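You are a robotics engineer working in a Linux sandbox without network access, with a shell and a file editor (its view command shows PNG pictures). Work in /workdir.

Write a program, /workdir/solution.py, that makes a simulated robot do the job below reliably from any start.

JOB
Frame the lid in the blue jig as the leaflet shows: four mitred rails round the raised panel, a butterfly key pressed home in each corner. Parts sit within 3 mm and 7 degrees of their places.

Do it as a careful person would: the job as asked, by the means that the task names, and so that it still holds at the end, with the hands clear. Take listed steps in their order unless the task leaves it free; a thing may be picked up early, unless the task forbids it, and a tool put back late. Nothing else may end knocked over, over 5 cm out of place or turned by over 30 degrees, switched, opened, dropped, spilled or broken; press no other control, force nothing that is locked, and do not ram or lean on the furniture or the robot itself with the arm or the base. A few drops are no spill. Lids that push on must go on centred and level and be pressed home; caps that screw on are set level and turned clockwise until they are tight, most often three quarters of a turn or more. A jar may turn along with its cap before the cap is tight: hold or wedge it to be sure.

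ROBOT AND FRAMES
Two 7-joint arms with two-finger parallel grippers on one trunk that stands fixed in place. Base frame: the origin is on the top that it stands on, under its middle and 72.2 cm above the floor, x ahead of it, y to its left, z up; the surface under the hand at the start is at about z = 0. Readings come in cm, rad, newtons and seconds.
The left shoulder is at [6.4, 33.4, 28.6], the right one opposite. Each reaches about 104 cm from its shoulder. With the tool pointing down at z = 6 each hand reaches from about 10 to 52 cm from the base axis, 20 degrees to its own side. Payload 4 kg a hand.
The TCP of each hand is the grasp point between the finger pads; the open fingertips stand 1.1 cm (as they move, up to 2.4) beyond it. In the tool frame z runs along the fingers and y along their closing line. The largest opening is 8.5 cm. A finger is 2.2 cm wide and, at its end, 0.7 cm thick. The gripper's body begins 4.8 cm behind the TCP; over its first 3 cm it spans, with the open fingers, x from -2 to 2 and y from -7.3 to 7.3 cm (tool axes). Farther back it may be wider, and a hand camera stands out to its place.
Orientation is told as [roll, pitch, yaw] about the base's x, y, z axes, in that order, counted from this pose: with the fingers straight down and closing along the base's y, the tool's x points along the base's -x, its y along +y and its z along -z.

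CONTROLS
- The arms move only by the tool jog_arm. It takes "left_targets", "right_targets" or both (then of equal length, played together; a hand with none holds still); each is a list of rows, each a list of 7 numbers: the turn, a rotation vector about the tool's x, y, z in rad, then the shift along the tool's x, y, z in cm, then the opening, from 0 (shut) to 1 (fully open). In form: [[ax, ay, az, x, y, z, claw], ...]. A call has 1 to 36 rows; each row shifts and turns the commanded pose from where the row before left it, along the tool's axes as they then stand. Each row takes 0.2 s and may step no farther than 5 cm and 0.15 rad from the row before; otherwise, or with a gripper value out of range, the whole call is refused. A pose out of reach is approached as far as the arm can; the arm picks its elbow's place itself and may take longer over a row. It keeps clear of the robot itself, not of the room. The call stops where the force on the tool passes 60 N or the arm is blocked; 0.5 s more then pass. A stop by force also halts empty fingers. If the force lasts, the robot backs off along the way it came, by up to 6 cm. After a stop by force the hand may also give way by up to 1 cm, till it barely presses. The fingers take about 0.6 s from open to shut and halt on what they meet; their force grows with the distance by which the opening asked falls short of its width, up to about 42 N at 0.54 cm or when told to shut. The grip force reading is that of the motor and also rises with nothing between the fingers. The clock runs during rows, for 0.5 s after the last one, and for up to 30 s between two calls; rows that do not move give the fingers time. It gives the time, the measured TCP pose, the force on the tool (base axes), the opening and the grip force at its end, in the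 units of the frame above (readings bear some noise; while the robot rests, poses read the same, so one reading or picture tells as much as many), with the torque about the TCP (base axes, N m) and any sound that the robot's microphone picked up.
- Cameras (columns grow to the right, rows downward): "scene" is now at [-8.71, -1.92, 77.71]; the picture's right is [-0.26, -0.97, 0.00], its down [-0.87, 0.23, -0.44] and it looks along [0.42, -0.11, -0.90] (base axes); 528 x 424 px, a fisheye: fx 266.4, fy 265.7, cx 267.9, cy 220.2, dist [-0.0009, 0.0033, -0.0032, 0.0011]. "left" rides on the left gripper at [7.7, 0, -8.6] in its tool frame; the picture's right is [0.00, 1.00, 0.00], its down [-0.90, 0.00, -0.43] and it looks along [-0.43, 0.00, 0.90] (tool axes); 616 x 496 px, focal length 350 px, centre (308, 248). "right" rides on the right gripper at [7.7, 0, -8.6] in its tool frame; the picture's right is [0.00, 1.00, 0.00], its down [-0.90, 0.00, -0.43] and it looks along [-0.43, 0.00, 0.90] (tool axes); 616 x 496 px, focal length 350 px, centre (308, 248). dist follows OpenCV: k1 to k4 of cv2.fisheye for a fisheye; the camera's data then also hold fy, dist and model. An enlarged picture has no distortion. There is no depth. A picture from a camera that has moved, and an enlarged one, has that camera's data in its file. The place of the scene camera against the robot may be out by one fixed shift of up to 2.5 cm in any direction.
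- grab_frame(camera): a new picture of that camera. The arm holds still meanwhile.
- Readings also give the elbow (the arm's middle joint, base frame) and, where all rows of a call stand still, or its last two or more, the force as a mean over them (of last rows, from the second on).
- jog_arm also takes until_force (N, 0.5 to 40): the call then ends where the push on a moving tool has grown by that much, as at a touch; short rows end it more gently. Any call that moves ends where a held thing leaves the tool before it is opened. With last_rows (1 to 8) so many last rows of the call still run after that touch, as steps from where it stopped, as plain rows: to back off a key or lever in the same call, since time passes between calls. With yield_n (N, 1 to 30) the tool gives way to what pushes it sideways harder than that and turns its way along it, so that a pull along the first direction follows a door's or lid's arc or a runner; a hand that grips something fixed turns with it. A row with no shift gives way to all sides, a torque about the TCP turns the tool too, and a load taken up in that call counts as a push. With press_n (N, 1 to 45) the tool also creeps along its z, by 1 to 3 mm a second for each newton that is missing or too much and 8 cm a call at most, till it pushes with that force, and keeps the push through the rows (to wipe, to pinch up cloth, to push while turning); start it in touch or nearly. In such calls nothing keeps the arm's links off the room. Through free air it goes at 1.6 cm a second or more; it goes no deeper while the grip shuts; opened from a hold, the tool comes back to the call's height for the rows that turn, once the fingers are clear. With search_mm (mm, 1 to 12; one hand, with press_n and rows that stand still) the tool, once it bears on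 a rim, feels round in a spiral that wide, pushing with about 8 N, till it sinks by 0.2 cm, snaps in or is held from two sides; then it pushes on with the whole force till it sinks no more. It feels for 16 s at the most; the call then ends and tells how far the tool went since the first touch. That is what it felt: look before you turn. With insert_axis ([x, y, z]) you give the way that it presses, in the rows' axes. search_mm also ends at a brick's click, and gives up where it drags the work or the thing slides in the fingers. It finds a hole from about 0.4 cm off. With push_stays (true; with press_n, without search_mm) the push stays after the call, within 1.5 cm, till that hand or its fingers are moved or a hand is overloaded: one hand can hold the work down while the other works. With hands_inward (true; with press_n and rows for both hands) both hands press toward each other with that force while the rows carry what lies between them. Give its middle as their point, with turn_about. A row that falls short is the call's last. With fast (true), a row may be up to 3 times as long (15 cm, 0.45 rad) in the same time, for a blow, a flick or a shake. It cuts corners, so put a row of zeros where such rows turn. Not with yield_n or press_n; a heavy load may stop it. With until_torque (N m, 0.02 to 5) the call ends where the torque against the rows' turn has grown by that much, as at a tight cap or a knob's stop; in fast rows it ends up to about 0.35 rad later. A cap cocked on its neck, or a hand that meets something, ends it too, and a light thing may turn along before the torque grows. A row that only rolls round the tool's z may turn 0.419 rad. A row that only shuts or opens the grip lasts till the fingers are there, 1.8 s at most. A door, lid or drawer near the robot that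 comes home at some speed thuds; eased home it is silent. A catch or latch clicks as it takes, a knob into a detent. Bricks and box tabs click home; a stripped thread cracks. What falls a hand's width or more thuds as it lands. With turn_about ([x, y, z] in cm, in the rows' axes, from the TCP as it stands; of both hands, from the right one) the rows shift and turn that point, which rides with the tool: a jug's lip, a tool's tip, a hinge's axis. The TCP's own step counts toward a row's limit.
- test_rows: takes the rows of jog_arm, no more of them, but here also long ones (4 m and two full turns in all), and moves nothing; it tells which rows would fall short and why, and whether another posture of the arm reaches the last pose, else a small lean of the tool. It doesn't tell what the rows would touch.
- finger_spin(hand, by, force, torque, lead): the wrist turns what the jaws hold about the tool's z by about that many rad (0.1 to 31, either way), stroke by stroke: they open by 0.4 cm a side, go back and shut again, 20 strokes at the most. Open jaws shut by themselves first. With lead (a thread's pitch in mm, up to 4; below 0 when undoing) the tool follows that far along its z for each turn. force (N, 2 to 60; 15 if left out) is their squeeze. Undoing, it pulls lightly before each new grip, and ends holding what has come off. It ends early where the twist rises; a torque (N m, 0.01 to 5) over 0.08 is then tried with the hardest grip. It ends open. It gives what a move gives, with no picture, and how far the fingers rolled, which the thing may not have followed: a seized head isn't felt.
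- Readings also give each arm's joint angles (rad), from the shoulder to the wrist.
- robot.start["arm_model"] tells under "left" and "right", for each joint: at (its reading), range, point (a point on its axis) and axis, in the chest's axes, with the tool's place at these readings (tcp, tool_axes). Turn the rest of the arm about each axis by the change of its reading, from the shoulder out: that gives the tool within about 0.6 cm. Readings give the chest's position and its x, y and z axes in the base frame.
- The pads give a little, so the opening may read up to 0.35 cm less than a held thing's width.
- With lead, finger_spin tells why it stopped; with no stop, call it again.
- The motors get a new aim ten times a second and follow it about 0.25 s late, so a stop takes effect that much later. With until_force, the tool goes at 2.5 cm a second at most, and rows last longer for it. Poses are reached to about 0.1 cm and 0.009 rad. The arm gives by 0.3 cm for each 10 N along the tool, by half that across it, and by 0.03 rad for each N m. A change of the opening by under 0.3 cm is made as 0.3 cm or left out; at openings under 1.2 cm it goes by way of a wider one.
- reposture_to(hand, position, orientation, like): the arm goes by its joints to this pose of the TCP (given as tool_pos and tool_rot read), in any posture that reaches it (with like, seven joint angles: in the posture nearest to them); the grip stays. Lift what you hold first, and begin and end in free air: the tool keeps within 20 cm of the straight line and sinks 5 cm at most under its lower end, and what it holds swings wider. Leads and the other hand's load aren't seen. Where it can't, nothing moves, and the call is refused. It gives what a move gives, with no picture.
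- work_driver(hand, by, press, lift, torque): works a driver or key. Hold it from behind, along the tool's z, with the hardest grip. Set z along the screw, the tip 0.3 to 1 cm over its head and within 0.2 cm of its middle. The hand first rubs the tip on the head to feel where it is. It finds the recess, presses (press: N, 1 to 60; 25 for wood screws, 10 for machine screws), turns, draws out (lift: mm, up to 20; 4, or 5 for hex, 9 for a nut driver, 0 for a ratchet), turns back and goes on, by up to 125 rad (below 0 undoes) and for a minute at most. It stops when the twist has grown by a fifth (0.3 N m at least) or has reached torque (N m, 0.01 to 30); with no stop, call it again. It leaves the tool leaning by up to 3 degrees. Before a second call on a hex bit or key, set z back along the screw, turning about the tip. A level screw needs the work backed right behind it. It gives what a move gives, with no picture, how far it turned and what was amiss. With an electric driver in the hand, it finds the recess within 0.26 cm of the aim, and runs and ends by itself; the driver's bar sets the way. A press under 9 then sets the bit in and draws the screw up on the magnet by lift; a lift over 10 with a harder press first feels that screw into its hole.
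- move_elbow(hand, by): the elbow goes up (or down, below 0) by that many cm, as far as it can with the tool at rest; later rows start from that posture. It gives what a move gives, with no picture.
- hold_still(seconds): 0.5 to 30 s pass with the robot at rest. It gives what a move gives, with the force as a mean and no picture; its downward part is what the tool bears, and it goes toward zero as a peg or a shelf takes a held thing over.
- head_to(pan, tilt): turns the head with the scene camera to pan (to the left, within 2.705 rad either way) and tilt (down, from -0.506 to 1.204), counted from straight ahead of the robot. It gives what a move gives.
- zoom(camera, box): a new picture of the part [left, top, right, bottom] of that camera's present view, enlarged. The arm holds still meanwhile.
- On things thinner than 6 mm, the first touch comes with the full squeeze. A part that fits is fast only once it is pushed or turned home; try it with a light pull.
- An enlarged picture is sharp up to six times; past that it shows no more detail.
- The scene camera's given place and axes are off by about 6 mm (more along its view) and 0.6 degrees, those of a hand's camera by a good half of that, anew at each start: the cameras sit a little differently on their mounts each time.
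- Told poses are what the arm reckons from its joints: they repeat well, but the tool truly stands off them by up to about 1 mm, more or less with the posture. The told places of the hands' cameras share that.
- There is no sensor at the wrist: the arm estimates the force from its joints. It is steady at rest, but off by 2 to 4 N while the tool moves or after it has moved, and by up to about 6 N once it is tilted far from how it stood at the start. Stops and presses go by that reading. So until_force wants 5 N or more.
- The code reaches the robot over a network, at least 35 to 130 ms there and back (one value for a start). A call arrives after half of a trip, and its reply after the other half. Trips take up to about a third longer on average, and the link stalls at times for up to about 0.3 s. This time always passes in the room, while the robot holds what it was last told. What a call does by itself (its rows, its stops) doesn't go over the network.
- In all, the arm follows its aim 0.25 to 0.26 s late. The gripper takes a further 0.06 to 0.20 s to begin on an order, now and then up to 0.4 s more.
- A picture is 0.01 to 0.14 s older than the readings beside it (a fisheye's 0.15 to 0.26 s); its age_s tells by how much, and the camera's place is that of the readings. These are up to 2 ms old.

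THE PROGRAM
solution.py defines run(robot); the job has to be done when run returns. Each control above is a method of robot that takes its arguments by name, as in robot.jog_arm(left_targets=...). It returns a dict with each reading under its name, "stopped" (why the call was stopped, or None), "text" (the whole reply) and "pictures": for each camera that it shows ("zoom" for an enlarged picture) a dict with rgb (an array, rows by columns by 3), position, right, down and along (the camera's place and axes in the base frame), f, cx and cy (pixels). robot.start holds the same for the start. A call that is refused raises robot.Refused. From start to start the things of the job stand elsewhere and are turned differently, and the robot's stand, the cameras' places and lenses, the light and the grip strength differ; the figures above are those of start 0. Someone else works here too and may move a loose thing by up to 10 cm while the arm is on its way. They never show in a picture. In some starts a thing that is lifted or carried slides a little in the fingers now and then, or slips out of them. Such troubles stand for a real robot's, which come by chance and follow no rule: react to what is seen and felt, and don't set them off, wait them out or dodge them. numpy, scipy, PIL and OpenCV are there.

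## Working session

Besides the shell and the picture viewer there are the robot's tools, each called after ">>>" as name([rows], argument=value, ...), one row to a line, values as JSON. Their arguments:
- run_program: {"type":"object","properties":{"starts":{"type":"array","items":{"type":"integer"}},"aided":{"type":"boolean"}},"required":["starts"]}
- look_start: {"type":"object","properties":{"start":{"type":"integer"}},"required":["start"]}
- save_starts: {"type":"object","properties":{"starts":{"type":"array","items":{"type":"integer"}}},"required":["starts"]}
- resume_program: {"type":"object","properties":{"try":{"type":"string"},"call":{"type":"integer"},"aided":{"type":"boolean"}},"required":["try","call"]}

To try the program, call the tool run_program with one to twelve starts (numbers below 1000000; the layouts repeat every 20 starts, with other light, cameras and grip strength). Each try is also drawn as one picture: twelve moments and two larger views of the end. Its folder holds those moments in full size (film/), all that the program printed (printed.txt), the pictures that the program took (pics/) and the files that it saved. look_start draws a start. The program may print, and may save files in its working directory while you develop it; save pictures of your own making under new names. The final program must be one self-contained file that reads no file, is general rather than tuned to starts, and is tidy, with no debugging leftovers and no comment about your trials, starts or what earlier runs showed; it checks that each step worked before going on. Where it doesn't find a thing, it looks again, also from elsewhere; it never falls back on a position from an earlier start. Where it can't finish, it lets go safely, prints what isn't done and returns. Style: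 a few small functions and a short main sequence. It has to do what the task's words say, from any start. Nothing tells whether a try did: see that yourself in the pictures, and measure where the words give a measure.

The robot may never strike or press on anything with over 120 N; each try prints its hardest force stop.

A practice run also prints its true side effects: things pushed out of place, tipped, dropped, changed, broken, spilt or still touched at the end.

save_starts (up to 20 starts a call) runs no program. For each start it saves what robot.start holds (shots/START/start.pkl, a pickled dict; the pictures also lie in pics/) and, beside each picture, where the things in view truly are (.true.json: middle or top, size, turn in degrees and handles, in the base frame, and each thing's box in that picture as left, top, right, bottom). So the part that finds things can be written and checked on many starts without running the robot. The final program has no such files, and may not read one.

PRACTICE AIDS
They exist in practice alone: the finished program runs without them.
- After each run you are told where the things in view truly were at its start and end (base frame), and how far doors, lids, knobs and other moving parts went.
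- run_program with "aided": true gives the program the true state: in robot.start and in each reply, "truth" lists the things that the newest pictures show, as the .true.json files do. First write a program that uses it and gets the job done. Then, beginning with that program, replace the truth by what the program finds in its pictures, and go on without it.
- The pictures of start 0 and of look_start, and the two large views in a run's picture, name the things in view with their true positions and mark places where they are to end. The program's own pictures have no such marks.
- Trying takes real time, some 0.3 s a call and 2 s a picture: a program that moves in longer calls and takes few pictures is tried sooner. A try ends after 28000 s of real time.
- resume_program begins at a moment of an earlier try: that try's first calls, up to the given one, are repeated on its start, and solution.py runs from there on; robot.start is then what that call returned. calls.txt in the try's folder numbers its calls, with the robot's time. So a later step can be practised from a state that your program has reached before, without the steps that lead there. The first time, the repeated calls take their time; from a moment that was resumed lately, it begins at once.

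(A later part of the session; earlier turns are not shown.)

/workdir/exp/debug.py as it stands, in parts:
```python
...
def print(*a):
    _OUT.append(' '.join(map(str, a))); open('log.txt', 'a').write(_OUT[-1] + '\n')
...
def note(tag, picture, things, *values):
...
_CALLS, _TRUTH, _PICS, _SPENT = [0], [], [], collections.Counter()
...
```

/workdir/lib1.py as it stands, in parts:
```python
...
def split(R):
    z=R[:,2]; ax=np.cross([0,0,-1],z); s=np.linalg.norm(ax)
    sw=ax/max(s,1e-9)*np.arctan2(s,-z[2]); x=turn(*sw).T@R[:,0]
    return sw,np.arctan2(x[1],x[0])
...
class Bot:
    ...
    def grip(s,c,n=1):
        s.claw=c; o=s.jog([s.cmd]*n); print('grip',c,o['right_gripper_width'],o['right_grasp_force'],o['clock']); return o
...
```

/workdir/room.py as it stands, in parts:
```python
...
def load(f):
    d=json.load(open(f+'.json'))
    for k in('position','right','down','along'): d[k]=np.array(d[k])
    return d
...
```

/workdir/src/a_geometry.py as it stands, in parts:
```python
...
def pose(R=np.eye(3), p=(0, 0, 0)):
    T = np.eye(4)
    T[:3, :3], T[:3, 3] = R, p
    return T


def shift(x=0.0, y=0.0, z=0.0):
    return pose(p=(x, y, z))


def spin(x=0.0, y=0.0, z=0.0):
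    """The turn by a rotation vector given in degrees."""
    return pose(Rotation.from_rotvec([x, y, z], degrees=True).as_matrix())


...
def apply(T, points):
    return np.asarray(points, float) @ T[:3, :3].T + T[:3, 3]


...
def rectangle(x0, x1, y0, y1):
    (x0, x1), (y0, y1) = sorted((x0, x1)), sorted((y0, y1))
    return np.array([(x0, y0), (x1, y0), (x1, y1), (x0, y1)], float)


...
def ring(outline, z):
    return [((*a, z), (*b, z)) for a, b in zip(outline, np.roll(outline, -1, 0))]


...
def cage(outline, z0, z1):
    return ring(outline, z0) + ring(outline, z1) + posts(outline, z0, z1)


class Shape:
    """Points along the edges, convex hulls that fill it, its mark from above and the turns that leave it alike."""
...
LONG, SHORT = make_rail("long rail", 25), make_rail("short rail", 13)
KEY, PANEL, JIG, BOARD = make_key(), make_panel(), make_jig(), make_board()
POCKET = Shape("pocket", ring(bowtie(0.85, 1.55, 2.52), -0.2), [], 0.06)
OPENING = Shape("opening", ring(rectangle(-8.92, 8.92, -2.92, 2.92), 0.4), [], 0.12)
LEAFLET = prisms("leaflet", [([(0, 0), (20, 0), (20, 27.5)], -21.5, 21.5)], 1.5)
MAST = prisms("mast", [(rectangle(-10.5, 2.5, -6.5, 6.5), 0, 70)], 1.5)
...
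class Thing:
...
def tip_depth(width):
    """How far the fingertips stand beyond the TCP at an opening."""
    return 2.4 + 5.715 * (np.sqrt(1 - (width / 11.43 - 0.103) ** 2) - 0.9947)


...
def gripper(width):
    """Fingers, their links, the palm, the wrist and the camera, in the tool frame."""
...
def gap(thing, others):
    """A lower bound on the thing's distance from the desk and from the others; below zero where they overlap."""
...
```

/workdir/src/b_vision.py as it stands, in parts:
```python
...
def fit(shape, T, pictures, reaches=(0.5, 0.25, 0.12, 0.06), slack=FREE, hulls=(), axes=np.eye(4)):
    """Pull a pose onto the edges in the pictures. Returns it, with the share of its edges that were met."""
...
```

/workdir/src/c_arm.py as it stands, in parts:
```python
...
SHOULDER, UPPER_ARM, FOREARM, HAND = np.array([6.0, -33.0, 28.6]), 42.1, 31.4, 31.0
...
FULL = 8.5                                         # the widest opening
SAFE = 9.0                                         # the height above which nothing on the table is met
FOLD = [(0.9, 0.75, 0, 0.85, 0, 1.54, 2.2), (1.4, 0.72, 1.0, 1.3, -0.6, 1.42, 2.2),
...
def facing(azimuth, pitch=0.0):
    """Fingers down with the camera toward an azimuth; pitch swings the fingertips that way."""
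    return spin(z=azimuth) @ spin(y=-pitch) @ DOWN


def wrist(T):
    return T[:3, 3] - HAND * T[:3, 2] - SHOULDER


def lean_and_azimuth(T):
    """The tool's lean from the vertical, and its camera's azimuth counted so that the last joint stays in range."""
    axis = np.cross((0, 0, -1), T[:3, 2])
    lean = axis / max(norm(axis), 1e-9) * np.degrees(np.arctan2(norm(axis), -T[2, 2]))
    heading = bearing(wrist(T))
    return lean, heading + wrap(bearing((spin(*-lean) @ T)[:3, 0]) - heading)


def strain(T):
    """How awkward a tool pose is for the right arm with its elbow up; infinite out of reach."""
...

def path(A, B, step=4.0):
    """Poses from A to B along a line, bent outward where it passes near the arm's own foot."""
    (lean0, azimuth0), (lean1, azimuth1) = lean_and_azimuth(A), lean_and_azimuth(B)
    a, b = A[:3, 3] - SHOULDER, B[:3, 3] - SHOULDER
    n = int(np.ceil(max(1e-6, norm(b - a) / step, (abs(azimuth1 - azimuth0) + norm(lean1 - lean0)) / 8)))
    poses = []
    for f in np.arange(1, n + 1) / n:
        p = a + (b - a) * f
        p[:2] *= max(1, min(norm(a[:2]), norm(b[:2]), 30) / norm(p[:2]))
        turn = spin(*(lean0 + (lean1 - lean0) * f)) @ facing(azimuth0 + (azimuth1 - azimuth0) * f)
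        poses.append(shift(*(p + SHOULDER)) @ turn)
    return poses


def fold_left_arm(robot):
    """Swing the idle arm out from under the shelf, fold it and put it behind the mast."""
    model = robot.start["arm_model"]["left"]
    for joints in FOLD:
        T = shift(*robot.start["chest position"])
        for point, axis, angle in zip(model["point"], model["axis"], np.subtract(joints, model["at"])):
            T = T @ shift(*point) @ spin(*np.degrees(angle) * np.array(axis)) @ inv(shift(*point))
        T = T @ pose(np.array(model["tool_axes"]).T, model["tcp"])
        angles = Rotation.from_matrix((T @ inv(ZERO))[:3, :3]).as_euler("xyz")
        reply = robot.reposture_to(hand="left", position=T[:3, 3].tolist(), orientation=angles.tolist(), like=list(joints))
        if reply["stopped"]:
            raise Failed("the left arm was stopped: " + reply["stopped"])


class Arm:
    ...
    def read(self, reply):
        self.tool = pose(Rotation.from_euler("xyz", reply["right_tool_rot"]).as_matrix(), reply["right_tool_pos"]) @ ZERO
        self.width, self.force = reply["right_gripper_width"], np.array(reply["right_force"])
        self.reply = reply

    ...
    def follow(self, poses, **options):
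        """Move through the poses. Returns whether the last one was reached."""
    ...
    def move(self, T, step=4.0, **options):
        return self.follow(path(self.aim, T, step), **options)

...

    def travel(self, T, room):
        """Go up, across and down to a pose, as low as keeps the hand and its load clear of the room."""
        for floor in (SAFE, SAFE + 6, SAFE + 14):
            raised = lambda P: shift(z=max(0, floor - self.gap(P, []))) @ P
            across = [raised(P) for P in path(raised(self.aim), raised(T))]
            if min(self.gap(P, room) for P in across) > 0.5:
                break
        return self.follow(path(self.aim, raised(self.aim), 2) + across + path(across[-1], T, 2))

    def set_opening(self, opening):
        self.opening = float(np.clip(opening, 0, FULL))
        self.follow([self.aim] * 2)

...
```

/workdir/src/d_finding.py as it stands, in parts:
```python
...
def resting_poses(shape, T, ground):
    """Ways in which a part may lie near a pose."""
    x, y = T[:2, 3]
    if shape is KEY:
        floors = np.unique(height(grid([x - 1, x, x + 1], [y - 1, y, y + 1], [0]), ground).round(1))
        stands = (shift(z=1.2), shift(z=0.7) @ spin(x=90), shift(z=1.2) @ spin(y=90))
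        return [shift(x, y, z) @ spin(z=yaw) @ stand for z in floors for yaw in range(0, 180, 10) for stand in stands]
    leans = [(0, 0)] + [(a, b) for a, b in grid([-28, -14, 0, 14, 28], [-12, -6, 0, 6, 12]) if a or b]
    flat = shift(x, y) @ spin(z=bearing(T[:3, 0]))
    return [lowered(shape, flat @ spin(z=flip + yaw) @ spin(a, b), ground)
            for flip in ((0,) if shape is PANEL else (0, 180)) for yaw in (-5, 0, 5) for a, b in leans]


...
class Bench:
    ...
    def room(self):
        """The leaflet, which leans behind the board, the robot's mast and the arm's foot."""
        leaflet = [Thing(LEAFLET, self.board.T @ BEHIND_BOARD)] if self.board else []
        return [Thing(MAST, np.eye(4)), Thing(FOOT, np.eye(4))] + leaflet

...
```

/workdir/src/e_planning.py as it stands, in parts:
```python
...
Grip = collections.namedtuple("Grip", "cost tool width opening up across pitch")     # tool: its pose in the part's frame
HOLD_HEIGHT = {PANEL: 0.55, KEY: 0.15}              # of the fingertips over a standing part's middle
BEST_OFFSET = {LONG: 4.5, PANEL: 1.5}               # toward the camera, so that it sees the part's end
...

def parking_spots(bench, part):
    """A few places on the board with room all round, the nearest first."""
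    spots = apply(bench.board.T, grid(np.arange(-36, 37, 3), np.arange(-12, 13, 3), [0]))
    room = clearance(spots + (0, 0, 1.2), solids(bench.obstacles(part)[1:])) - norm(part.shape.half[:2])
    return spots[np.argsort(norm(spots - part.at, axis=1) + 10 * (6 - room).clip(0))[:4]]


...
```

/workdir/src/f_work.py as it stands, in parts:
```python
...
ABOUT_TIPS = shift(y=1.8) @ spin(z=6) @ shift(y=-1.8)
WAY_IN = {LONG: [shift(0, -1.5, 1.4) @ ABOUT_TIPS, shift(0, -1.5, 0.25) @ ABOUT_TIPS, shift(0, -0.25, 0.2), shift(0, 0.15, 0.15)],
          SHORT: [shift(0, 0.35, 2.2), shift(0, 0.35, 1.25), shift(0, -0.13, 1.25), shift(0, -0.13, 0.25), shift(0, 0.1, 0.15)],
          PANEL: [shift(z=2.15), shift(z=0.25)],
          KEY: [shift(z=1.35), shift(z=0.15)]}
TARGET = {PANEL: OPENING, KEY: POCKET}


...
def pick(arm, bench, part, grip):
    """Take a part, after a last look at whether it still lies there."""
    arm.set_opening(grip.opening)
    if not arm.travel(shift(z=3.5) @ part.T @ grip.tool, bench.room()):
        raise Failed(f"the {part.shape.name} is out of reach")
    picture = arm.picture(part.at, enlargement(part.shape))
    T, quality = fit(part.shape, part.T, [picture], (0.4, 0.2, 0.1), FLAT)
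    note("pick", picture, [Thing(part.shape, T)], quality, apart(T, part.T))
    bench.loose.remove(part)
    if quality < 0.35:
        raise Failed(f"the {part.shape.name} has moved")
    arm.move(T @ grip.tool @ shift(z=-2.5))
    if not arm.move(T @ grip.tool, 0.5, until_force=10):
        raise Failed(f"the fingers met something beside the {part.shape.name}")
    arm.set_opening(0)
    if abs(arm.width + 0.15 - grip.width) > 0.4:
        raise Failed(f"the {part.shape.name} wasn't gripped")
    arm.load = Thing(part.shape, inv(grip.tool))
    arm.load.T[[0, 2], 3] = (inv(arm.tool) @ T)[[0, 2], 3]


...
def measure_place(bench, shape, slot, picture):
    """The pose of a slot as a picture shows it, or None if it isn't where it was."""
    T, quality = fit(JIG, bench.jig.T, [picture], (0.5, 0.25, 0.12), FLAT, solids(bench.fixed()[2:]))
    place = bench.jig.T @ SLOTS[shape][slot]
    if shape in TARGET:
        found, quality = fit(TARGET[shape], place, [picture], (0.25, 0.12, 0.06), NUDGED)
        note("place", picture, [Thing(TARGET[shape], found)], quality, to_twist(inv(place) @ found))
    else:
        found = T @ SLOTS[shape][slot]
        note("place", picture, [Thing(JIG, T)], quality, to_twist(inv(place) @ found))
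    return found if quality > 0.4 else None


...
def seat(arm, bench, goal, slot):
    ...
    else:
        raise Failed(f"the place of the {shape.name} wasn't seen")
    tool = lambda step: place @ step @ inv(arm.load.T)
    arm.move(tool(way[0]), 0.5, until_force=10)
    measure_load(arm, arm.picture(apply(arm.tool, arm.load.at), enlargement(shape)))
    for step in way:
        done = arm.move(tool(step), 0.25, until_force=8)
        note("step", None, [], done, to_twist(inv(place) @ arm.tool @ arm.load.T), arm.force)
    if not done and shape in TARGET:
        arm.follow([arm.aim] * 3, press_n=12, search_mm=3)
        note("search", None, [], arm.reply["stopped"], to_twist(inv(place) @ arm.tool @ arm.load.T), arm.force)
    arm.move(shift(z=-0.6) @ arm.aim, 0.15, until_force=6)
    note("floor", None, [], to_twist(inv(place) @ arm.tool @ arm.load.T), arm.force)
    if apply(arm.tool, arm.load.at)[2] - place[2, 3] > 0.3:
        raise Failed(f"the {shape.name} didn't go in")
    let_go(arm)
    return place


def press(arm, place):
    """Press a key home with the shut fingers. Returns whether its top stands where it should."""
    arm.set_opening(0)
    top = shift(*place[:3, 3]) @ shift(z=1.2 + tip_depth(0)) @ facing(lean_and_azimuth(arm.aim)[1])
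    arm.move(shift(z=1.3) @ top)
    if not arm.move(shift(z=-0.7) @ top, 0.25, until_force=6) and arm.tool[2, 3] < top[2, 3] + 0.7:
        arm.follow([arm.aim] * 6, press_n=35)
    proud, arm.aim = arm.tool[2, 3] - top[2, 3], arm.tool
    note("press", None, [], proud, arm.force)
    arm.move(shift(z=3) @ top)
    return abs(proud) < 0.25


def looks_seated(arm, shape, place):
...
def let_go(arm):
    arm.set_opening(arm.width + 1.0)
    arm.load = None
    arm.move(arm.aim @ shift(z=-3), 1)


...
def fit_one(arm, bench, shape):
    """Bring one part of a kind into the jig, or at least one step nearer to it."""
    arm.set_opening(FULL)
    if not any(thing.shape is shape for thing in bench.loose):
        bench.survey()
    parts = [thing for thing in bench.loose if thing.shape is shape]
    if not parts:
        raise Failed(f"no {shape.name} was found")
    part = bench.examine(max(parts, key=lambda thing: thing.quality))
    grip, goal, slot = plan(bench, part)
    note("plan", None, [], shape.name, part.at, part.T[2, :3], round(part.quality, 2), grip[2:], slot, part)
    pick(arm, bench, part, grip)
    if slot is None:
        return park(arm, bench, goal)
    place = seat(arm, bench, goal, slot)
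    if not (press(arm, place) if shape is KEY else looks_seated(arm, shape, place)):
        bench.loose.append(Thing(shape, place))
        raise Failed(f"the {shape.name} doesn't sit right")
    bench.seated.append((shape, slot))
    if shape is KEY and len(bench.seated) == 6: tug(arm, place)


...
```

```bash
cd /workdir && cp -r src src_v1 && python - <<'EOF'
import re
def sub(f, a, b):
    s = open(f).read(); assert s.count(a) == 1, (f, a, s.count(a)); open(f, 'w').write(s.replace(a, b))
A, C, D, E, F = 'src/a_geometry.py', 'src/c_arm.py', 'src/d_finding.py', 'src/e_planning.py', 'src/f_work.py'
sub(A, '''OPENING = Shape("opening", ring(rectangle(-8.92, 8.92, -2.92, 2.92), 0.4), [], 0.12)\n''', '')
s = open(C).read()
i, j = s.index('def path('), s.index('def fold_left_arm')
s = s[:i] + '''def path(A, B, step=4.0):
    """Evenly spaced poses from A to B, turning the way that the last joint can."""
    (lean0, azimuth0), (lean1, azimuth1) = lean_and_azimuth(A), lean_and_azimuth(B)
    a, b, turn = A[:3, 3], B[:3, 3], abs(azimuth1 - azimuth0) + norm(lean1 - lean0)
    n = int(np.ceil(max(1e-6, norm(b - a) / step, turn / (2 + 1.5 * step))))
    return [shift(*(a + (b - a) * f)) @ spin(*(lean0 + (lean1 - lean0) * f)) @ facing(azimuth0 + (azimuth1 - azimuth0) * f)
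            for f in np.arange(1, n + 1) / n]


def outward(T):
    """The pose, moved away from the shoulder if the arm can't fold so tightly."""
    w = wrist(T)
    return shift(*w[:2] * max(0, np.sqrt(max(17 ** 2, 25.5 ** 2 - w[2] ** 2)) / norm(w[:2]) - 1)) @ T


''' + s[j:]
i, j = s.index('    def travel('), s.index('    def set_opening')
s = s[:i] + '''    def travel(self, T, room):
        """Go up, across and down to a pose, as low as keeps the hand clear of the room, and gently with a load."""
        for floor in (SAFE, SAFE + 6, SAFE + 14):
            raised = lambda P: shift(z=max(0, floor - self.gap(P, []))) @ P
            across = [outward(raised(P)) for P in [self.aim] + path(raised(self.aim), raised(T))]
            if min(self.gap(P, room) for P in across[1:]) > 0.5:
                break
        rise, run = (0.7, 1.4) if self.load else (2.0, 4.0)
        legs = zip([self.aim] + across, across + [T], [rise] + [run] * (len(across) - 1) + [rise])
        return self.follow([P for leg in legs for P in path(*leg)])

''' + s[j:]
s = s.replace('SAFE = 9.0 ', 'SAFE = 8.0 ')
open(C, 'w').write(s)

s = open(E).read()
i, j = s.index('HOLD_HEIGHT ='), s.index('def parking_spots')
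s = s[:i] + '''BEST_OFFSET = {LONG: 4.0, PANEL: 1.5}               # toward the camera, so that it sees the part's end


def holds(shape, up):
    """The closing axis, the width, the fingertips' height over the middle and the cost of each way to hold a part."""
    if shape is PANEL and up == 2:
        return [(1, 5.7, -0.95, 0), (1, 4.3, 0.5, 8)]
    level = 0.15 if shape is KEY and up == 2 else 0.25 - shape.half[up]
    return [(axis, 2 * shape.half[axis], level, 0) for axis in range(3) if axis != up and shape.half[axis] < 3]


def grips(part, obstacles):
    """All ways of taking a part from above that leave the fingers room."""
    shape, up = part.shape, np.abs(part.T[2, :3]).argmax()
    z = np.eye(3)[up] * np.sign(part.T[2, up])
    offsets = (0, 0.4, -0.4, 0.8, -0.8, 1.2, -1.2) if shape is KEY else (0, 1, -1, 2, -2, -4)
    for hold, side, offset, pitch in itertools.product(holds(shape, up), (1, -1), offsets, (0, 10, -10, 20, -20)):
        across, width, level, cost = hold
        y = np.eye(3)[across] * side
        tips = shift(BEST_OFFSET.get(shape, 0) + offset, 0, level + 1.1 * abs(np.sin(np.radians(pitch))))
        tool = pose(np.c_[np.cross(y, z), y, z]) @ tips @ facing(0, pitch) @ shift(z=-tip_depth(width))
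        cost += strain(part.T @ tool) + (offset / offsets[1] / 2) ** 2 + (pitch / 10) ** 2 * (up == 2)
        for extra, penalty in ((1.6, 0), (1.0, 0.3), (0.6, 1.5)) if cost < np.inf else ():
            hands = (Thing(gripper(round(w, 1)), part.T @ tool) for w in (width + extra, width))
            if all(gap(hand, obstacles) > 0.1 for hand in hands):
                yield Grip(cost + penalty, tool, width, width + extra, up, across, pitch)
                break


''' + s[j:]
s = s.replace('''    return spots[np.argsort(norm(spots - part.at, axis=1) + 10 * (6 - room).clip(0))[:4]]''',
'''    awkward = abs(norm((spots - SHOULDER)[:, :2], axis=1) - 48) + 2 * (30 - norm(spots, axis=1)).clip(0)
    return spots[np.argsort(norm(spots - part.at, axis=1) + awkward + 10 * (6 - room).clip(0))[:4]]''')
open(E, 'w').write(s)

sub(F, '''          PANEL: [shift(z=2.15), shift(z=0.25)],''', '''          PANEL: [shift(-0.25, -0.25, 2.3) @ CORNER_FIRST, shift(-0.25, -0.25, 1.5) @ CORNER_FIRST,
                  shift(0.1, 0.1, 1.5) @ CORNER_FIRST, shift(0.04, 0.04, 1.5)],''')
sub(F, '''WAY_IN = {''', '''CORNER_FIRST = shift(8.85, 2.85, -1.4) @ spin(-3.5, 2.5) @ shift(-8.85, -2.85, 1.4)\nWAY_IN = {''')
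sub(F, '''TARGET = {PANEL: OPENING, KEY: POCKET}\n''', '')
sub(F, '''    if shape in TARGET:
        found, quality = fit(TARGET[shape], place''', '''    if shape is KEY:
        found, quality = fit(POCKET, place''')
sub(F, 'Thing(TARGET[shape], found)', 'Thing(POCKET, found)')
sub(F, 'if not done and shape in TARGET:', 'if not done and shape in (PANEL, KEY):')
sub(F, '''    arm.move(shift(z=-0.6) @ arm.aim, 0.15, until_force=6)''', '''    above = lambda: apply(arm.tool, arm.load.at)[2] - place[2, 3]
    arm.move(shift(z=-0.45 - above()) @ arm.aim, 0.15, until_force=6)''')
sub(F, '''    if apply(arm.tool, arm.load.at)[2] - place[2, 3] > 0.3:''', '''    if above() > (1.6 if shape is PANEL else 0.3):''')
sub(F, '''def press(arm, place):
    """Press a key home with the shut fingers. Returns whether its top stands where it should."""''', '''def press(arm, shape, place):
    """Press a part home with the shut fingers. Returns whether its top stands where it should."""''')
sub(F, 'shift(z=1.2 + tip_depth(0))', 'shift(z=shape.half[2] + tip_depth(0))')
sub(F, '''    arm.move(shift(z=1.3) @ top)
    if not arm.move(shift(z=-0.7) @ top, 0.25, until_force=6) and arm.tool[2, 3] < top[2, 3] + 0.7:
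        arm.follow([arm.aim] * 6, press_n=35)''', '''    arm.move(shift(z=2) @ top)
    if not arm.move(shift(z=-0.7) @ top, 0.25, until_force=6) and arm.tool[2, 3] < top[2, 3] + 1.5:
        arm.follow([arm.aim] * 6, press_n=35 if shape is KEY else 15)''')
sub(F, '''    if not (press(arm, place) if shape is KEY else looks_seated(arm, shape, place)):''', '''    if not (press(arm, shape, place) if shape in (PANEL, KEY) else looks_seated(arm, shape, place)):''')
sub(F, '''    let_go(arm)
    press(arm, place)''', '''    let_go(arm)
    press(arm, KEY, place)''')
sub(F, '''    if abs(arm.width + 0.15 - grip.width) > 0.4:''', '''    note("grip", None, [], arm.width, grip.width, arm.reply["right_grasp_force"], np.array(arm.reply["right_joint angles"]))
    if abs(arm.width + 0.1 - grip.width) > 0.4:''')
sub('exp/debug.py', '''            return r
''', '''            for line in r.get('text', '').split('\\n'):
                if 'out of reach' in line or 'sound' in line.lower() or 'thud' in line or 'click' in line: print(f'{_CALLS[0]:3d} !!', line[:230], r['right_joint angles'])
            return r
''')
EOF
./build.sh exp/debug.py; python -c "import solution"
```

```text
(no output)
```

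>>> run_program(starts=[2,0,17], aided=true)

```text
start 2: the program ran to its end; ended at 696 s after 393 calls; force stops 0; side effects: none; picture: runs/017_start2/film.png
truly, at the start (base frame, cm): blue framing jig middle [40.7, -24.4, 2.7], turned -45.0 degrees; long mitred rail middle [26.3, -9.8, 2.1], turned 45.0 degrees; short mitred rail middle [11.9, -3.8, 2.1], turned 45.0 degrees; long mitred rail middle [21.2, -4.7, 2.1], turned 45.0 degrees; short mitred rail middle [29.6, 13.4, 2.1], turned -38.0 degrees; raised pine panel middle [54.4, -41.0, 2.6], turned 45.0 degrees; maple butterfly key middle [63.9, -56.7, 2.4], turned -111.0 degrees; maple butterfly key middle [51.4, -56.9, 1.2], turned -75.0 degrees; maple butterfly key middle [70.8, -45.3, 2.4], turned 54.0 degrees; maple butterfly key middle [66.5, -39.8, 2.4], turned -175.0 degrees; framed lid leaflet middle [62.7, -3.4, 13.3], turned -45.0 degrees; lid parts board middle [42.8, -22.3, 0.6], turned -45.0 degrees
truly, at the end (base frame, cm): blue framing jig middle [40.7, -24.4, 2.7], turned -45.0 degrees; long mitred rail middle [44.0, -21.1, 4.1], turned 135.0 degrees; short mitred rail middle [48.3, -31.9, 4.1], turned 45.0 degrees; long mitred rail middle [37.3, -27.8, 4.1], turned -45.0 degrees; short mitred rail middle [33.1, -16.8, 4.1], turned -135.0 degrees; raised pine panel middle [40.7, -24.4, 4.6], turned 135.0 degrees; maple butterfly key middle [51.4, -56.9, 1.2], turned -75.0 degrees; maple butterfly key middle [70.8, -45.3, 2.4], turned 54.0 degrees; maple butterfly key middle [66.5, -39.7, 2.4], turned -175.0 degrees; lid parts board middle [42.8, -22.3, 0.6], turned -45.0 degrees; framed lid leaflet middle [62.7, -3.4, 13.3], turned -45.0 degrees
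 0.8 cm and 0.0 rad) [0.424, 
357 !! right hand out of reach, approached as far as the arm can: row 2 (row 2: joint 7 at its end (1 is at the shoulder); short by 0.5 cm and 0.087 rad) [0.424
360 !! right hand out of reach, approached as far as the arm can: row 3 (row 3: joint 6, 7 at its end (1 is at the shoulder); short by 0.1 cm and 0.087 rad) [0.
364 !! right hand out of reach, approached as far as the arm can: row 17 (row 17: joint 7 at its end (1 is at the shoulder); short by 0.1 cm and 0.052 rad) [0.4
TROUBLE: the key is out of reach
366 !! right hand out of reach, approached as far as the arm can: row 3 (row 3: joint 7 at its end (1 is at the shoulder); short by 0.9 cm and 0.017 rad) [0.424
368 !! right hand out of reach, approached as far as the arm can: row 2 (row 2: joint 7 at its end (1 is at the shoulder); short by 0.6 cm and 0.105 rad) [0.426
371 !! right hand out of reach, approached as far as the arm can: row 3 (row 3: joint 6, 7 at its end (1 is at the shoulder); short by 0.1 cm and 0.087 rad) [0.
375 !! right hand out of reach, approached as far as the arm can: row 17 (row 17: joint 7 at its end (1 is at the shoulder); short by 0.2 cm and 0.07 rad) [0.43
TROUBLE: the key is out of reach
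377 !! right hand out of reach, approached as far as the arm can: row 3 (row 3: joint 7 at its end (1 is at the shoulder); short by 0.8 cm and 0.0 rad) [0.408, 
379 !! right hand out of reach, approached as far as the arm can: row 2 (row 2: joint 7 at its end (1 is at the shoulder); short by 0.5 cm and 0.105 rad) [0.412
380 !! right hand out of reach, approached as far as the arm can: row 2 (row 2: joint 7 at its end (1 is at the shoulder); short by 0.5 cm and 0.105 rad) [0.412
381 !! right hand out of reach, approached as far as the arm can: row 2 (row 2: joint 7 at its end (1 is at the shoulder); short by 1.6 cm and 0.087 rad) [0.415
384 !! right hand out of reach, approached as far as the arm can: row 3 (row 3: joint 6, 7 at its end (1 is at the shoulder); short by 0.1 cm and 0.105 rad) [0.
388 !! right hand out of reach, approached as far as the arm can: row 17 (row 17: joint 7 at its end (1 is at the shoulder); short by 0.2 cm and 0.07 rad) [0.43
TROUBLE: the key is out of reach
390 !! right hand out of reach, approached as far as the arm can: row 2 (row 2: joint 7 at its end (1 is at the shoulder); short by 0.9 cm and 0.0 rad) [0.429, 
NOT DONE key
calls 393 pics 86 real s 1043 cpu 46 {'reposture_to': 15, 'jog_arm': 859, 'grab_frame': 83, 'zoom': 36}

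start 0: the program ran to its end; ended at 635 s after 397 calls; force stops 0; side effects: none; picture: runs/017_start0/film.png
truly, at the start (base frame, cm): blue framing jig middle [37.4, -26.5, 2.7], turned -148.0 degrees; long mitred rail middle [27.2, -12.5, 2.1], turned -131.0 degrees; short mitred rail middle [8.3, -7.4, 2.1], turned 45.0 degrees; long mitred rail middle [17.7, -8.2, 2.1], turned 45.0 degrees; short mitred rail middle [27.2, 10.3, 1.8], turned -26.0 degrees; raised pine panel middle [50.9, -44.6, 2.6], turned 45.0 degrees; maple butterfly key middle [54.2, -49.0, 2.4], turned -2.0 degrees; maple butterfly key middle [44.4, -55.9, 1.2], turned -117.0 degrees; maple butterfly key middle [65.5, -58.5, 0.7], turned 11.0 degrees; maple butterfly key middle [69.0, -52.5, 2.4], turned 177.0 degrees; framed lid leaflet middle [58.7, -6.4, 13.3], turned -45.0 degrees; lid parts board middle [39.2, -25.8, 0.6], turned -45.0 degrees
truly, at the end (base frame, cm): blue framing jig middle [37.4, -26.5, 2.7], turned -148.0 degrees; long mitred rail middle [34.9, -22.5, 4.1], turned -148.0 degrees; short mitred rail middle [28.3, -32.2, 4.1], turned -58.0 degrees; long mitred rail middle [39.9, -30.5, 4.1], turned 32.0 degrees; short mitred rail middle [46.5, -20.8, 4.1], turned 122.0 degrees; raised pine panel middle [37.4, -26.5, 4.6], turned 33.0 degrees; maple butterfly key middle [49.0, -24.8, 5.2], turned -103.0 degrees; maple butterfly key middle [65.5, -58.5, 0.7], turned 11.0 degrees; maple butterfly key middle [69.0, -52.5, 2.4], turned 177.0 degrees; lid parts board middle [39.3, -25.8, 0.6], turned -45.0 degrees; framed lid leaflet middle [58.7, -6.4, 13.3], turned -45.0 degrees
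y 0.2 cm and 0.087 rad) [-3.06
361 !! right hand out of reach, approached as far as the arm can: row 3 (row 3: joint 1 at its end (1 is at the shoulder); short by 0.4 cm and 0.14 rad) [-3.061
365 !! right hand out of reach, approached as far as the arm can: row 2 (row 2: joint 1 at its end (1 is at the shoulder); short by 0.4 cm and 0.052 rad) [-3.06
TROUBLE: the key is out of reach
367 !! right hand out of reach, approached as far as the arm can: row 3 (row 3: joint 1 at its end (1 is at the shoulder); short by 1.0 cm and 0.0 rad) [-3.061,
369 !! right hand out of reach, approached as far as the arm can: row 2 (row 2: joint 1 at its end (1 is at the shoulder); short by 0.4 cm and 0.105 rad) [-3.06
370 !! right hand out of reach, approached as far as the arm can: row 2 (row 2: joint 1 at its end (1 is at the shoulder); short by 0.3 cm and 0.087 rad) [-3.06
373 !! right hand out of reach, approached as far as the arm can: row 7 (row 7: joint 1 at its end (1 is at the shoulder); short by 0.3 cm and 0.07 rad) [-3.058
374 !! right hand out of reach, approached as far as the arm can: row 3 (row 3: joint 1 at its end (1 is at the shoulder); short by 0.4 cm and 0.122 rad) [-3.06
378 !! right hand out of reach, approached as far as the arm can: row 2 (row 2: joint 1 at its end (1 is at the shoulder); short by 0.4 cm and 0.052 rad) [-3.05
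TROUBLE: the key is out of reach
382 !! right hand out of reach, approached as far as the arm can: row 2 (row 2: joint 1 at its end (1 is at the shoulder); short by 0.5 cm and 0.122 rad) [-3.06
383 !! right hand out of reach, approached as far as the arm can: row 2 (row 2: joint 1 at its end (1 is at the shoulder); short by 0.3 cm and 0.07 rad) [-3.061
386 !! right hand out of reach, approached as far as the arm can: row 6 (row 6: joint 1 at its end (1 is at the shoulder); short by 0.3 cm and 0.07 rad) [-3.06,
387 !! right hand out of reach, approached as far as the arm can: row 3 (row 3: joint 1 at its end (1 is at the shoulder); short by 0.4 cm and 0.14 rad) [-3.06,
391 !! right hand out of reach, approached as far as the arm can: row 2 (row 2: joint 1 at its end (1 is at the shoulder); short by 0.5 cm and 0.07 rad) [-3.061
TROUBLE: the key is out of reach
NOT DONE key
395 !! right hand out of reach, approached as far as the arm can: row 13 (row 13: the arm would meet the robot's body; short by 0.6 cm and 0.0 rad) [-1.452, -1.
calls 397 pics 79 real s 990 cpu 39 {'reposture_to': 14, 'jog_arm': 824, 'grab_frame': 75, 'zoom': 36}

start 17: the program ran to its end; ended at 533 s after 298 calls; force stops 0; side effects: none; picture: runs/017_start17/film.png
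truly, at the start (base frame, cm): blue framing jig middle [40.7, -24.4, 2.7], turned -45.0 degrees; long mitred rail middle [26.3, -9.8, 2.1], turned 45.0 degrees; short mitred rail middle [27.4, -35.1, 0.9], turned -12.0 degrees; long mitred rail middle [21.2, -4.7, 2.1], turned 45.0 degrees; short mitred rail middle [27.6, 16.2, 2.0], turned -133.0 degrees; raised pine panel middle [60.8, -62.3, 2.4], turned -109.0 degrees; maple butterfly key middle [46.4, -54.6, 1.2], turned -148.0 degrees; maple butterfly key middle [49.6, -54.0, 0.7], turned -61.0 degrees; maple butterfly key middle [65.8, -44.5, 2.4], turned 145.0 degrees; maple butterfly key middle [72.8, -44.3, 2.4], turned -118.0 degrees; framed lid leaflet middle [62.2, -2.8, 13.3], turned -45.0 degrees; lid parts board middle [42.8, -22.3, 0.6], turned -45.0 degrees
truly, at the end (base frame, cm): blue framing jig middle [40.7, -24.4, 2.7], turned -45.0 degrees; long mitred rail middle [44.0, -21.1, 4.1], turned 135.0 degrees; short mitred rail middle [48.3, -32.0, 4.1], turned 45.0 degrees; long mitred rail middle [37.3, -27.7, 4.1], turned -45.0 degrees; short mitred rail middle [33.1, -16.8, 4.1], turned -135.0 degrees; raised pine panel middle [40.7, -24.4, 4.6], turned 135.0 degrees; maple butterfly key middle [45.0, -35.3, 5.2], turned 180.0 degrees; maple butterfly key middle [29.8, -20.2, 5.2], turned 90.0 degrees; maple butterfly key middle [51.6, -28.6, 5.2], turned 90.0 degrees; maple butterfly key middle [36.4, -13.5, 5.2], turned 0.0 degrees; lid parts board middle [42.8, -22.3, 0.6], turned -45.0 degrees; framed lid leaflet middle [62.2, -2.8, 13.3], turned -45.0 degrees
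calls 298 pics 65 real s 894 cpu 25 {'reposture_to': 18, 'jog_arm': 752, 'grab_frame': 62, 'zoom': 35}
```

```bash
cd /workdir && sed -n '/plan   panel/,$p' runs/017_start17/log.txt | cut -c1-190; echo; grep -E "grip|TROUBLE|stopped" runs/017_start2/log.txt | head -14 | cut -c1-150;  grep -m6 '!!' runs/017_start2/log.txt | cut -c1-20,75-260; echo; grep -E "grip|TROUBLE|stopped" runs/017_start0/log.txt | head -14| cut -c1-150;  grep -m6 '!!' runs/017_start0/log.txt | cut -c1-20,75-260
```

```text
130 plan   panel [ 60.82 -62.31   2.68] [-0.08 -0.15  0.99] 0.76 (5.70 7.30 2 1 0) 0 TRUE d=[ 0.02 -0.01  0.28] tilt 10
133 pick   0.76 (0.03 0.03)
136 grip   5.71 5.70 23.50 [-0.54  1.14 -0.11  0.83  0.05  1.34  1.71]
139 load   0.72 r[-0.    0.16 -0.06] t[-0.089  0.042  0.028]
139 place  0.85 r[ 0.   -0.    0.07] t[-0.008 -0.02   0.   ]
141 load   0.73 r[-0.    0.2  -0.06] t[ 0.022 -0.006 -0.013]
142 step   True r[-3.4   2.6   0.11] t[-0.179 -0.245  2.909] [-0.3  1.5  0.4]
143 step   True r[-3.51  2.14  0.21] t[-0.166 -0.229  2.128] [-0.4  2.1  3.7]
144 step   True r[-3.51  2.6   0.11] t[0.125 0.085 2.089] [-0.2  2.8 -0.4]
145 step   True r[ 0.27  0.07 -0.16] t[ 0.02  -0.064  1.541] [0.3 3.3 1.7]
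146 floor  r[ 0.09 -0.04 -0.16] t[ 0.015 -0.06   1.518] [-0.2  2.   3.4]
152 press  0.03 [-2.   0.7 14.7]
158 plan   key [ 65.73 -44.51   2.4 ] [-0.  0.  1.] 0.75 (2.40 4.00 2 0 0) 0 TRUE d=[-0.07 -0.01  0.  ] tilt 0
161 pick   0.76 (0.10 1.08)
164 grip   2.41 2.40 23.80 [-0.17  0.96  0.05  1.19 -0.06  1.    1.18]
166 load   0.78 r[-0.    0.03  0.  ] t[-0.128 -0.005 -0.   ]
166 place  0.94 r[ 0. -0.  0.] t[ 0.044 -0.068  0.   ]
168 load   0.80 r[-0.    0.03 -0.  ] t[ 0.033 -0.015 -0.   ]
169 step   True r[ 0.14  0.12 -0.11] t[-0.046  0.054  1.388] [0.7 1.  2.7]
170 step   True r[ 0.14  0.12 -0.11] t[-0.036  0.004  0.138] [1.6 1.4 2.9]
171 floor  r[ 0.14  0.12 -0.11] t[-0.026  0.003 -0.012] [1.5 1.  3.3]
177 press  -0.02 [-11.5   0.7  36. ]
183 tug    0 -0.03 [1.3 0.9 0.7] 2.41
185 tug    0.20 0.16 [ 1.1  1.3 -0.1] 2.41
187 tug    0.40 0.38 [ 0.2  1.2 -0.5] 2.41
189 tug    0.60 0.60 [ 0.2  2.  -1. ] 2.41
196 press  -0.00 [-10.4  -1.   35.6]
202 plan   key [ 46.33 -54.59   1.2 ] [-0. -0.  1.] 0.69 (2.40 4.00 2 0 10) 1 TRUE d=[-0.07  0.01  0.  ] tilt 0
205 pick   0.84 (0.10 0.25)
208 grip   2.41 2.40 23.80 [-0.09  0.69  0.47  2.   -0.51  0.41 -0.11]
210 load   0.62 r[-0.    0.04 -0.  ] t[-0.013  0.056 -0.   ]
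210 place  0.74 r[ 0. -0.  0.] t[ 0.034  0.038 -0.   ]
212 load   0.71 r[ 0.    0.01 -0.  ] t[ 0.026  0.016 -0.   ]
213 step   True r[-0.07  0.03  0.28] t[ 0.136 -0.091  1.381] [0.4 1.4 3.1]
214 step   False r[-0.07  0.03  0.16] t[ 0.105 -0.091  0.961] [0.5 0.4 4.4]
215 search stopped in row 3 (right hand): it sank and bears again, or is held from two sides; the commanded pose is now the measured one r[-0.02  0.26  0.12] t[ 0.083 -0.018 -0.069] [-0.6  1
216 floor  r[-0.02  0.26  0.24] t[ 0.084 -0.018 -0.069] [-0.5  1.5  2.6]
222 press  -0.03 [-9.7  3.4 33.9]
228 plan   key [ 72.77 -44.25   2.4 ] [ 0. -0.  1.] 0.84 (2.40 4.00 2 0 0) 2 TRUE d=[-0.03  0.05  0.  ] tilt 0
231 pick   0.85 (0.08 0.07)
234 grip   2.41 2.40 23.80 [ 0.    1.16  0.54  0.79 -0.51  1.29 -0.11]
237 load   0.65 r[ 0.    0.05 -0.  ] t[-0.011 -0.054 -0.   ]
237 place  0.92 r[ 0. -0. -0.] t[ 0.008 -0.034 -0.   ]
239 load   0.63 r[-0.    0.07  0.  ] t[ 0.028  0.004 -0.001]
240 step   True r[0.13 0.03 0.09] t[-0.026  0.048  1.42 ] [-1.1  2.6  2. ]
241 step   False r[0.13 0.03 0.09] t[0.004 0.029 0.96 ] [-1.   1.   3.3]
242 search stopped in row 3 (right hand): it sank and bears again, or is held from two sides; the commanded pose is now the measured one r[ 0.24 -0.2   0.09] t[-0.057 -0.087 -0.04 ] [-0.5  0
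243 floor  r[ 0.24 -0.2   0.09] t[-0.057 -0.087 -0.04 ] [-0.9  0.9  1.6]
249 press  -0.01 [-5.8 -3.7 34.6]
255 plan   key [ 49.66 -54.03   0.7 ] [-0.  1.  0.] 0.65 (2.40 4.00 1 0 -20) None TRUE d=[ 0.06 -0.03  0.  ] tilt 90
258 pick   0.77 (0.11 0.08)
261 grip   2.41 2.40 23.80 [-0.15  0.87  0.79  1.94 -1.31  0.94 -0.86]
265 load   0.73 r[-0.  0.  0.] t[-0.088 -0.064  0.   ]
266 park   r[ 0.05 -0.11  0.24] t[ 0.021 -0.06   0.163] [0.2 3.7 2.7]
273 plan   key [ 53.25 -49.87   2.4 ] [-0.  0.  1.] 0.79 (2.40 4.00 2 0 0) 3 TRUE d=[-0.05 -0.07  0.  ] tilt 0
276 pick   0.75 (0.06 0.28)
279 grip   2.41 2.40 23.80 [ 0.22  0.97  1.    1.66 -0.92  1.06  1.6 ]
282 load   0.74 r[-0.    0.04  0.  ] t[-0.007 -0.027 -0.   ]
282 place  0.68 r[0. 0. 0.] t[ 0.041 -0.12   0.   ]
284 load   0.75 r[-0.  0.  0.] t[-0.032  0.027 -0.   ]
285 step   True r[ 0.    0.12 -0.23] t[-0.064  0.29   1.511] [-0.8  2.5  2.2]
286 step   False r[ 0.    0.12 -0.23] t[-0.064  0.309  0.971] [-1.   1.6  1.3]
287 search stopped in row 3 (right hand): it sank and bears again, or is held from two sides; the commanded pose is now the measured one r[-0.11  0.12 -0.23] t[ 0.016 -0.127 -0.029] [1.2 0.5
288 floor  r[-0.11  0.12 -0.23] t[ 0.016 -0.117 -0.029] [1.2 0.3 2.8]
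294 press  -0.05 [-3.9  0.6 34.4]
298 end   
calls 298 pics 65 real s 894 cpu 25 {'reposture_to': 18, 'jog_arm': 752, 'grab_frame': 62, 'zoom': 35}

 31 grip   3.60 3.60 31.50 [ 0.72  0.64 -0.44  2.13  0.58  0.48 -0.82]
 57 grip   3.60 3.60 31.90 [ 0.58  0.61 -0.36  2.17  0.49  0.44 -0.53]
 83 grip   3.60 3.60 32.30 [ 1.13  0.55 -0.32  2.33  0.54  0.32 -1.14]
110 grip   3.60 3.60 31.60 [ 0.64  1.   -0.83  1.55  0.84  0.98  0.74]
137 grip   5.72 5.70 32.00 [-0.43  0.85 -0.47  1.64  0.5   0.78  0.51]
TROUBLE: the panel didn't go in
169 grip   5.72 5.70 31.70 [ 0.38  1.15 -1.34  2.1   1.3   1.17 -0.03]
170 stopped: stopped in row 18 (right hand): the held thing left the tool; the commanded pose is now the measured one
TROUBLE: the panel didn't arrive
191 grip   5.72 5.70 31.90 [ 0.27  1.22 -1.41  2.14  1.34  1.25 -0.4 ]
219 grip   2.41 2.40 31.60 [-1.09  1.23 -1.25  1.58  1.21  1.27 -0.1 ]
220 stopped: stopped in row 6 (right hand): the held thing left the tool; the commanded pose is now the measured one
TROUBLE: the key didn't arrive
233 grip   2.41 2.40 31.80 [-0.8   1.28 -1.18  1.07  1.13  1.39 -0.55]
270 !! right hand ouow 5: joint 7 at its end (1 is at the shoulder); short by 0.6 cm and 0.105 rad) [0.353, 1.342, 1.773, 1.038, 1.7, -1.911, -3.06]
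272 !! right hand ouow 3: joint 7 at its end (1 is at the shoulder); short by 1.1 cm and 0.0 rad) [0.342, 1.33, 1.82, 1.012, 1.679, -1.958, -3.063]
274 !! right hand ouow 2: joint 6, 7 at its end (1 is at the shoulder); short by 0.2 cm and 0.105 rad) [0.326, 1.398, 1.97, 1.026, 1.538, -2.051, -3.061]
277 !! right hand ouow 3: joint 7 at its end (1 is at the shoulder); short by 0.2 cm and 0.105 rad) [0.323, 1.316, 1.794, 1.012, 1.669, -1.977, -3.061]
281 !! right hand ourow 17: joint 7 at its end (1 is at the shoulder); short by 0.2 cm and 0.07 rad) [0.433, 1.403, 1.799, 1.129, 1.702, -1.81, -3.054]
285 !! right hand ouow 2: joint 6, 7 at its end (1 is at the shoulder); short by 0.5 cm and 0.105 rad) [0.389, 1.478, 2.065, 1.093, 1.499, -2.016, -3.061]

 31 grip   3.60 3.60 42.60 [ 0.83  0.57 -0.34  2.28  0.53  0.36 -0.84]
 56 grip   3.60 3.60 41.70 [ 0.56  0.59 -0.28  2.21  0.41  0.39 -0.32]
 81 grip   3.60 3.60 41.60 [ 0.9   0.65 -0.62  2.31  0.56  0.5  -1.19]
 82 stopped: stopped in row 23 (right hand): the held thing left the tool; the commanded pose is now the measured one
TROUBLE: the short rail didn't arrive
 95 grip   3.60 3.60 41.90 [ 0.58  1.28 -1.12  1.24  0.83  1.49  1.08]
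131 grip   3.60 3.60 41.60 [-1.44 -0.82 -2.06  2.26 -0.9   0.85  1.19]
158 grip   5.72 5.70 41.50 [-2.88 -0.92 -2.24  1.74 -0.89  0.94  1.79]
190 grip   2.40 2.40 42.20 [-2.99 -1.21 -1.74  1.82 -1.25  1.33  1.14]
198 search stopped in row 3 (right hand): it sank and bears again, or is held from two sides; the commanded pose is now the measured one r[ 0.28  0.2 
TROUBLE: the key is out of reach
TROUBLE: the key is out of reach
TROUBLE: the key is out of reach
TROUBLE: the key is out of reach
178 !! right hand ourow 11: joint 1 at its end (1 is at the shoulder); short by 0.3 cm and 0.087 rad) [-3.06, -1.218, -1.475, 1.443, -1.075, 1.82, 0.948]
179 !! right hand ouow 2: joint 1 at its end (1 is at the shoulder); short by 0.2 cm and 0.07 rad) [-3.06, -1.192, -1.506, 1.457, -1.058, 1.794, 0.906]
180 !! right hand ouow 2: joint 1 at its end (1 is at the shoulder); short by 0.3 cm and 0.087 rad) [-3.063, -1.192, -1.504, 1.454, -1.063, 1.798, 0.883]
181 !! right hand ouow 2: joint 1 at its end (1 is at the shoulder); short by 0.2 cm and 0.052 rad) [-3.06, -1.124, -1.597, 1.468, -1.002, 1.716, 0.794]
182 !! right hand ouow 3: joint 1 at its end (1 is at the shoulder); short by 0.4 cm and 0.122 rad) [-3.061, -1.103, -1.613, 1.487, -1.005, 1.696, 0.698]
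229 !! right hand ouow 6: joint 1 at its end (1 is at the shoulder); short by 0.2 cm and 0.07 rad) [-3.063, -1.269, -1.567, 0.888, -1.183, 1.651, 1.642]
```

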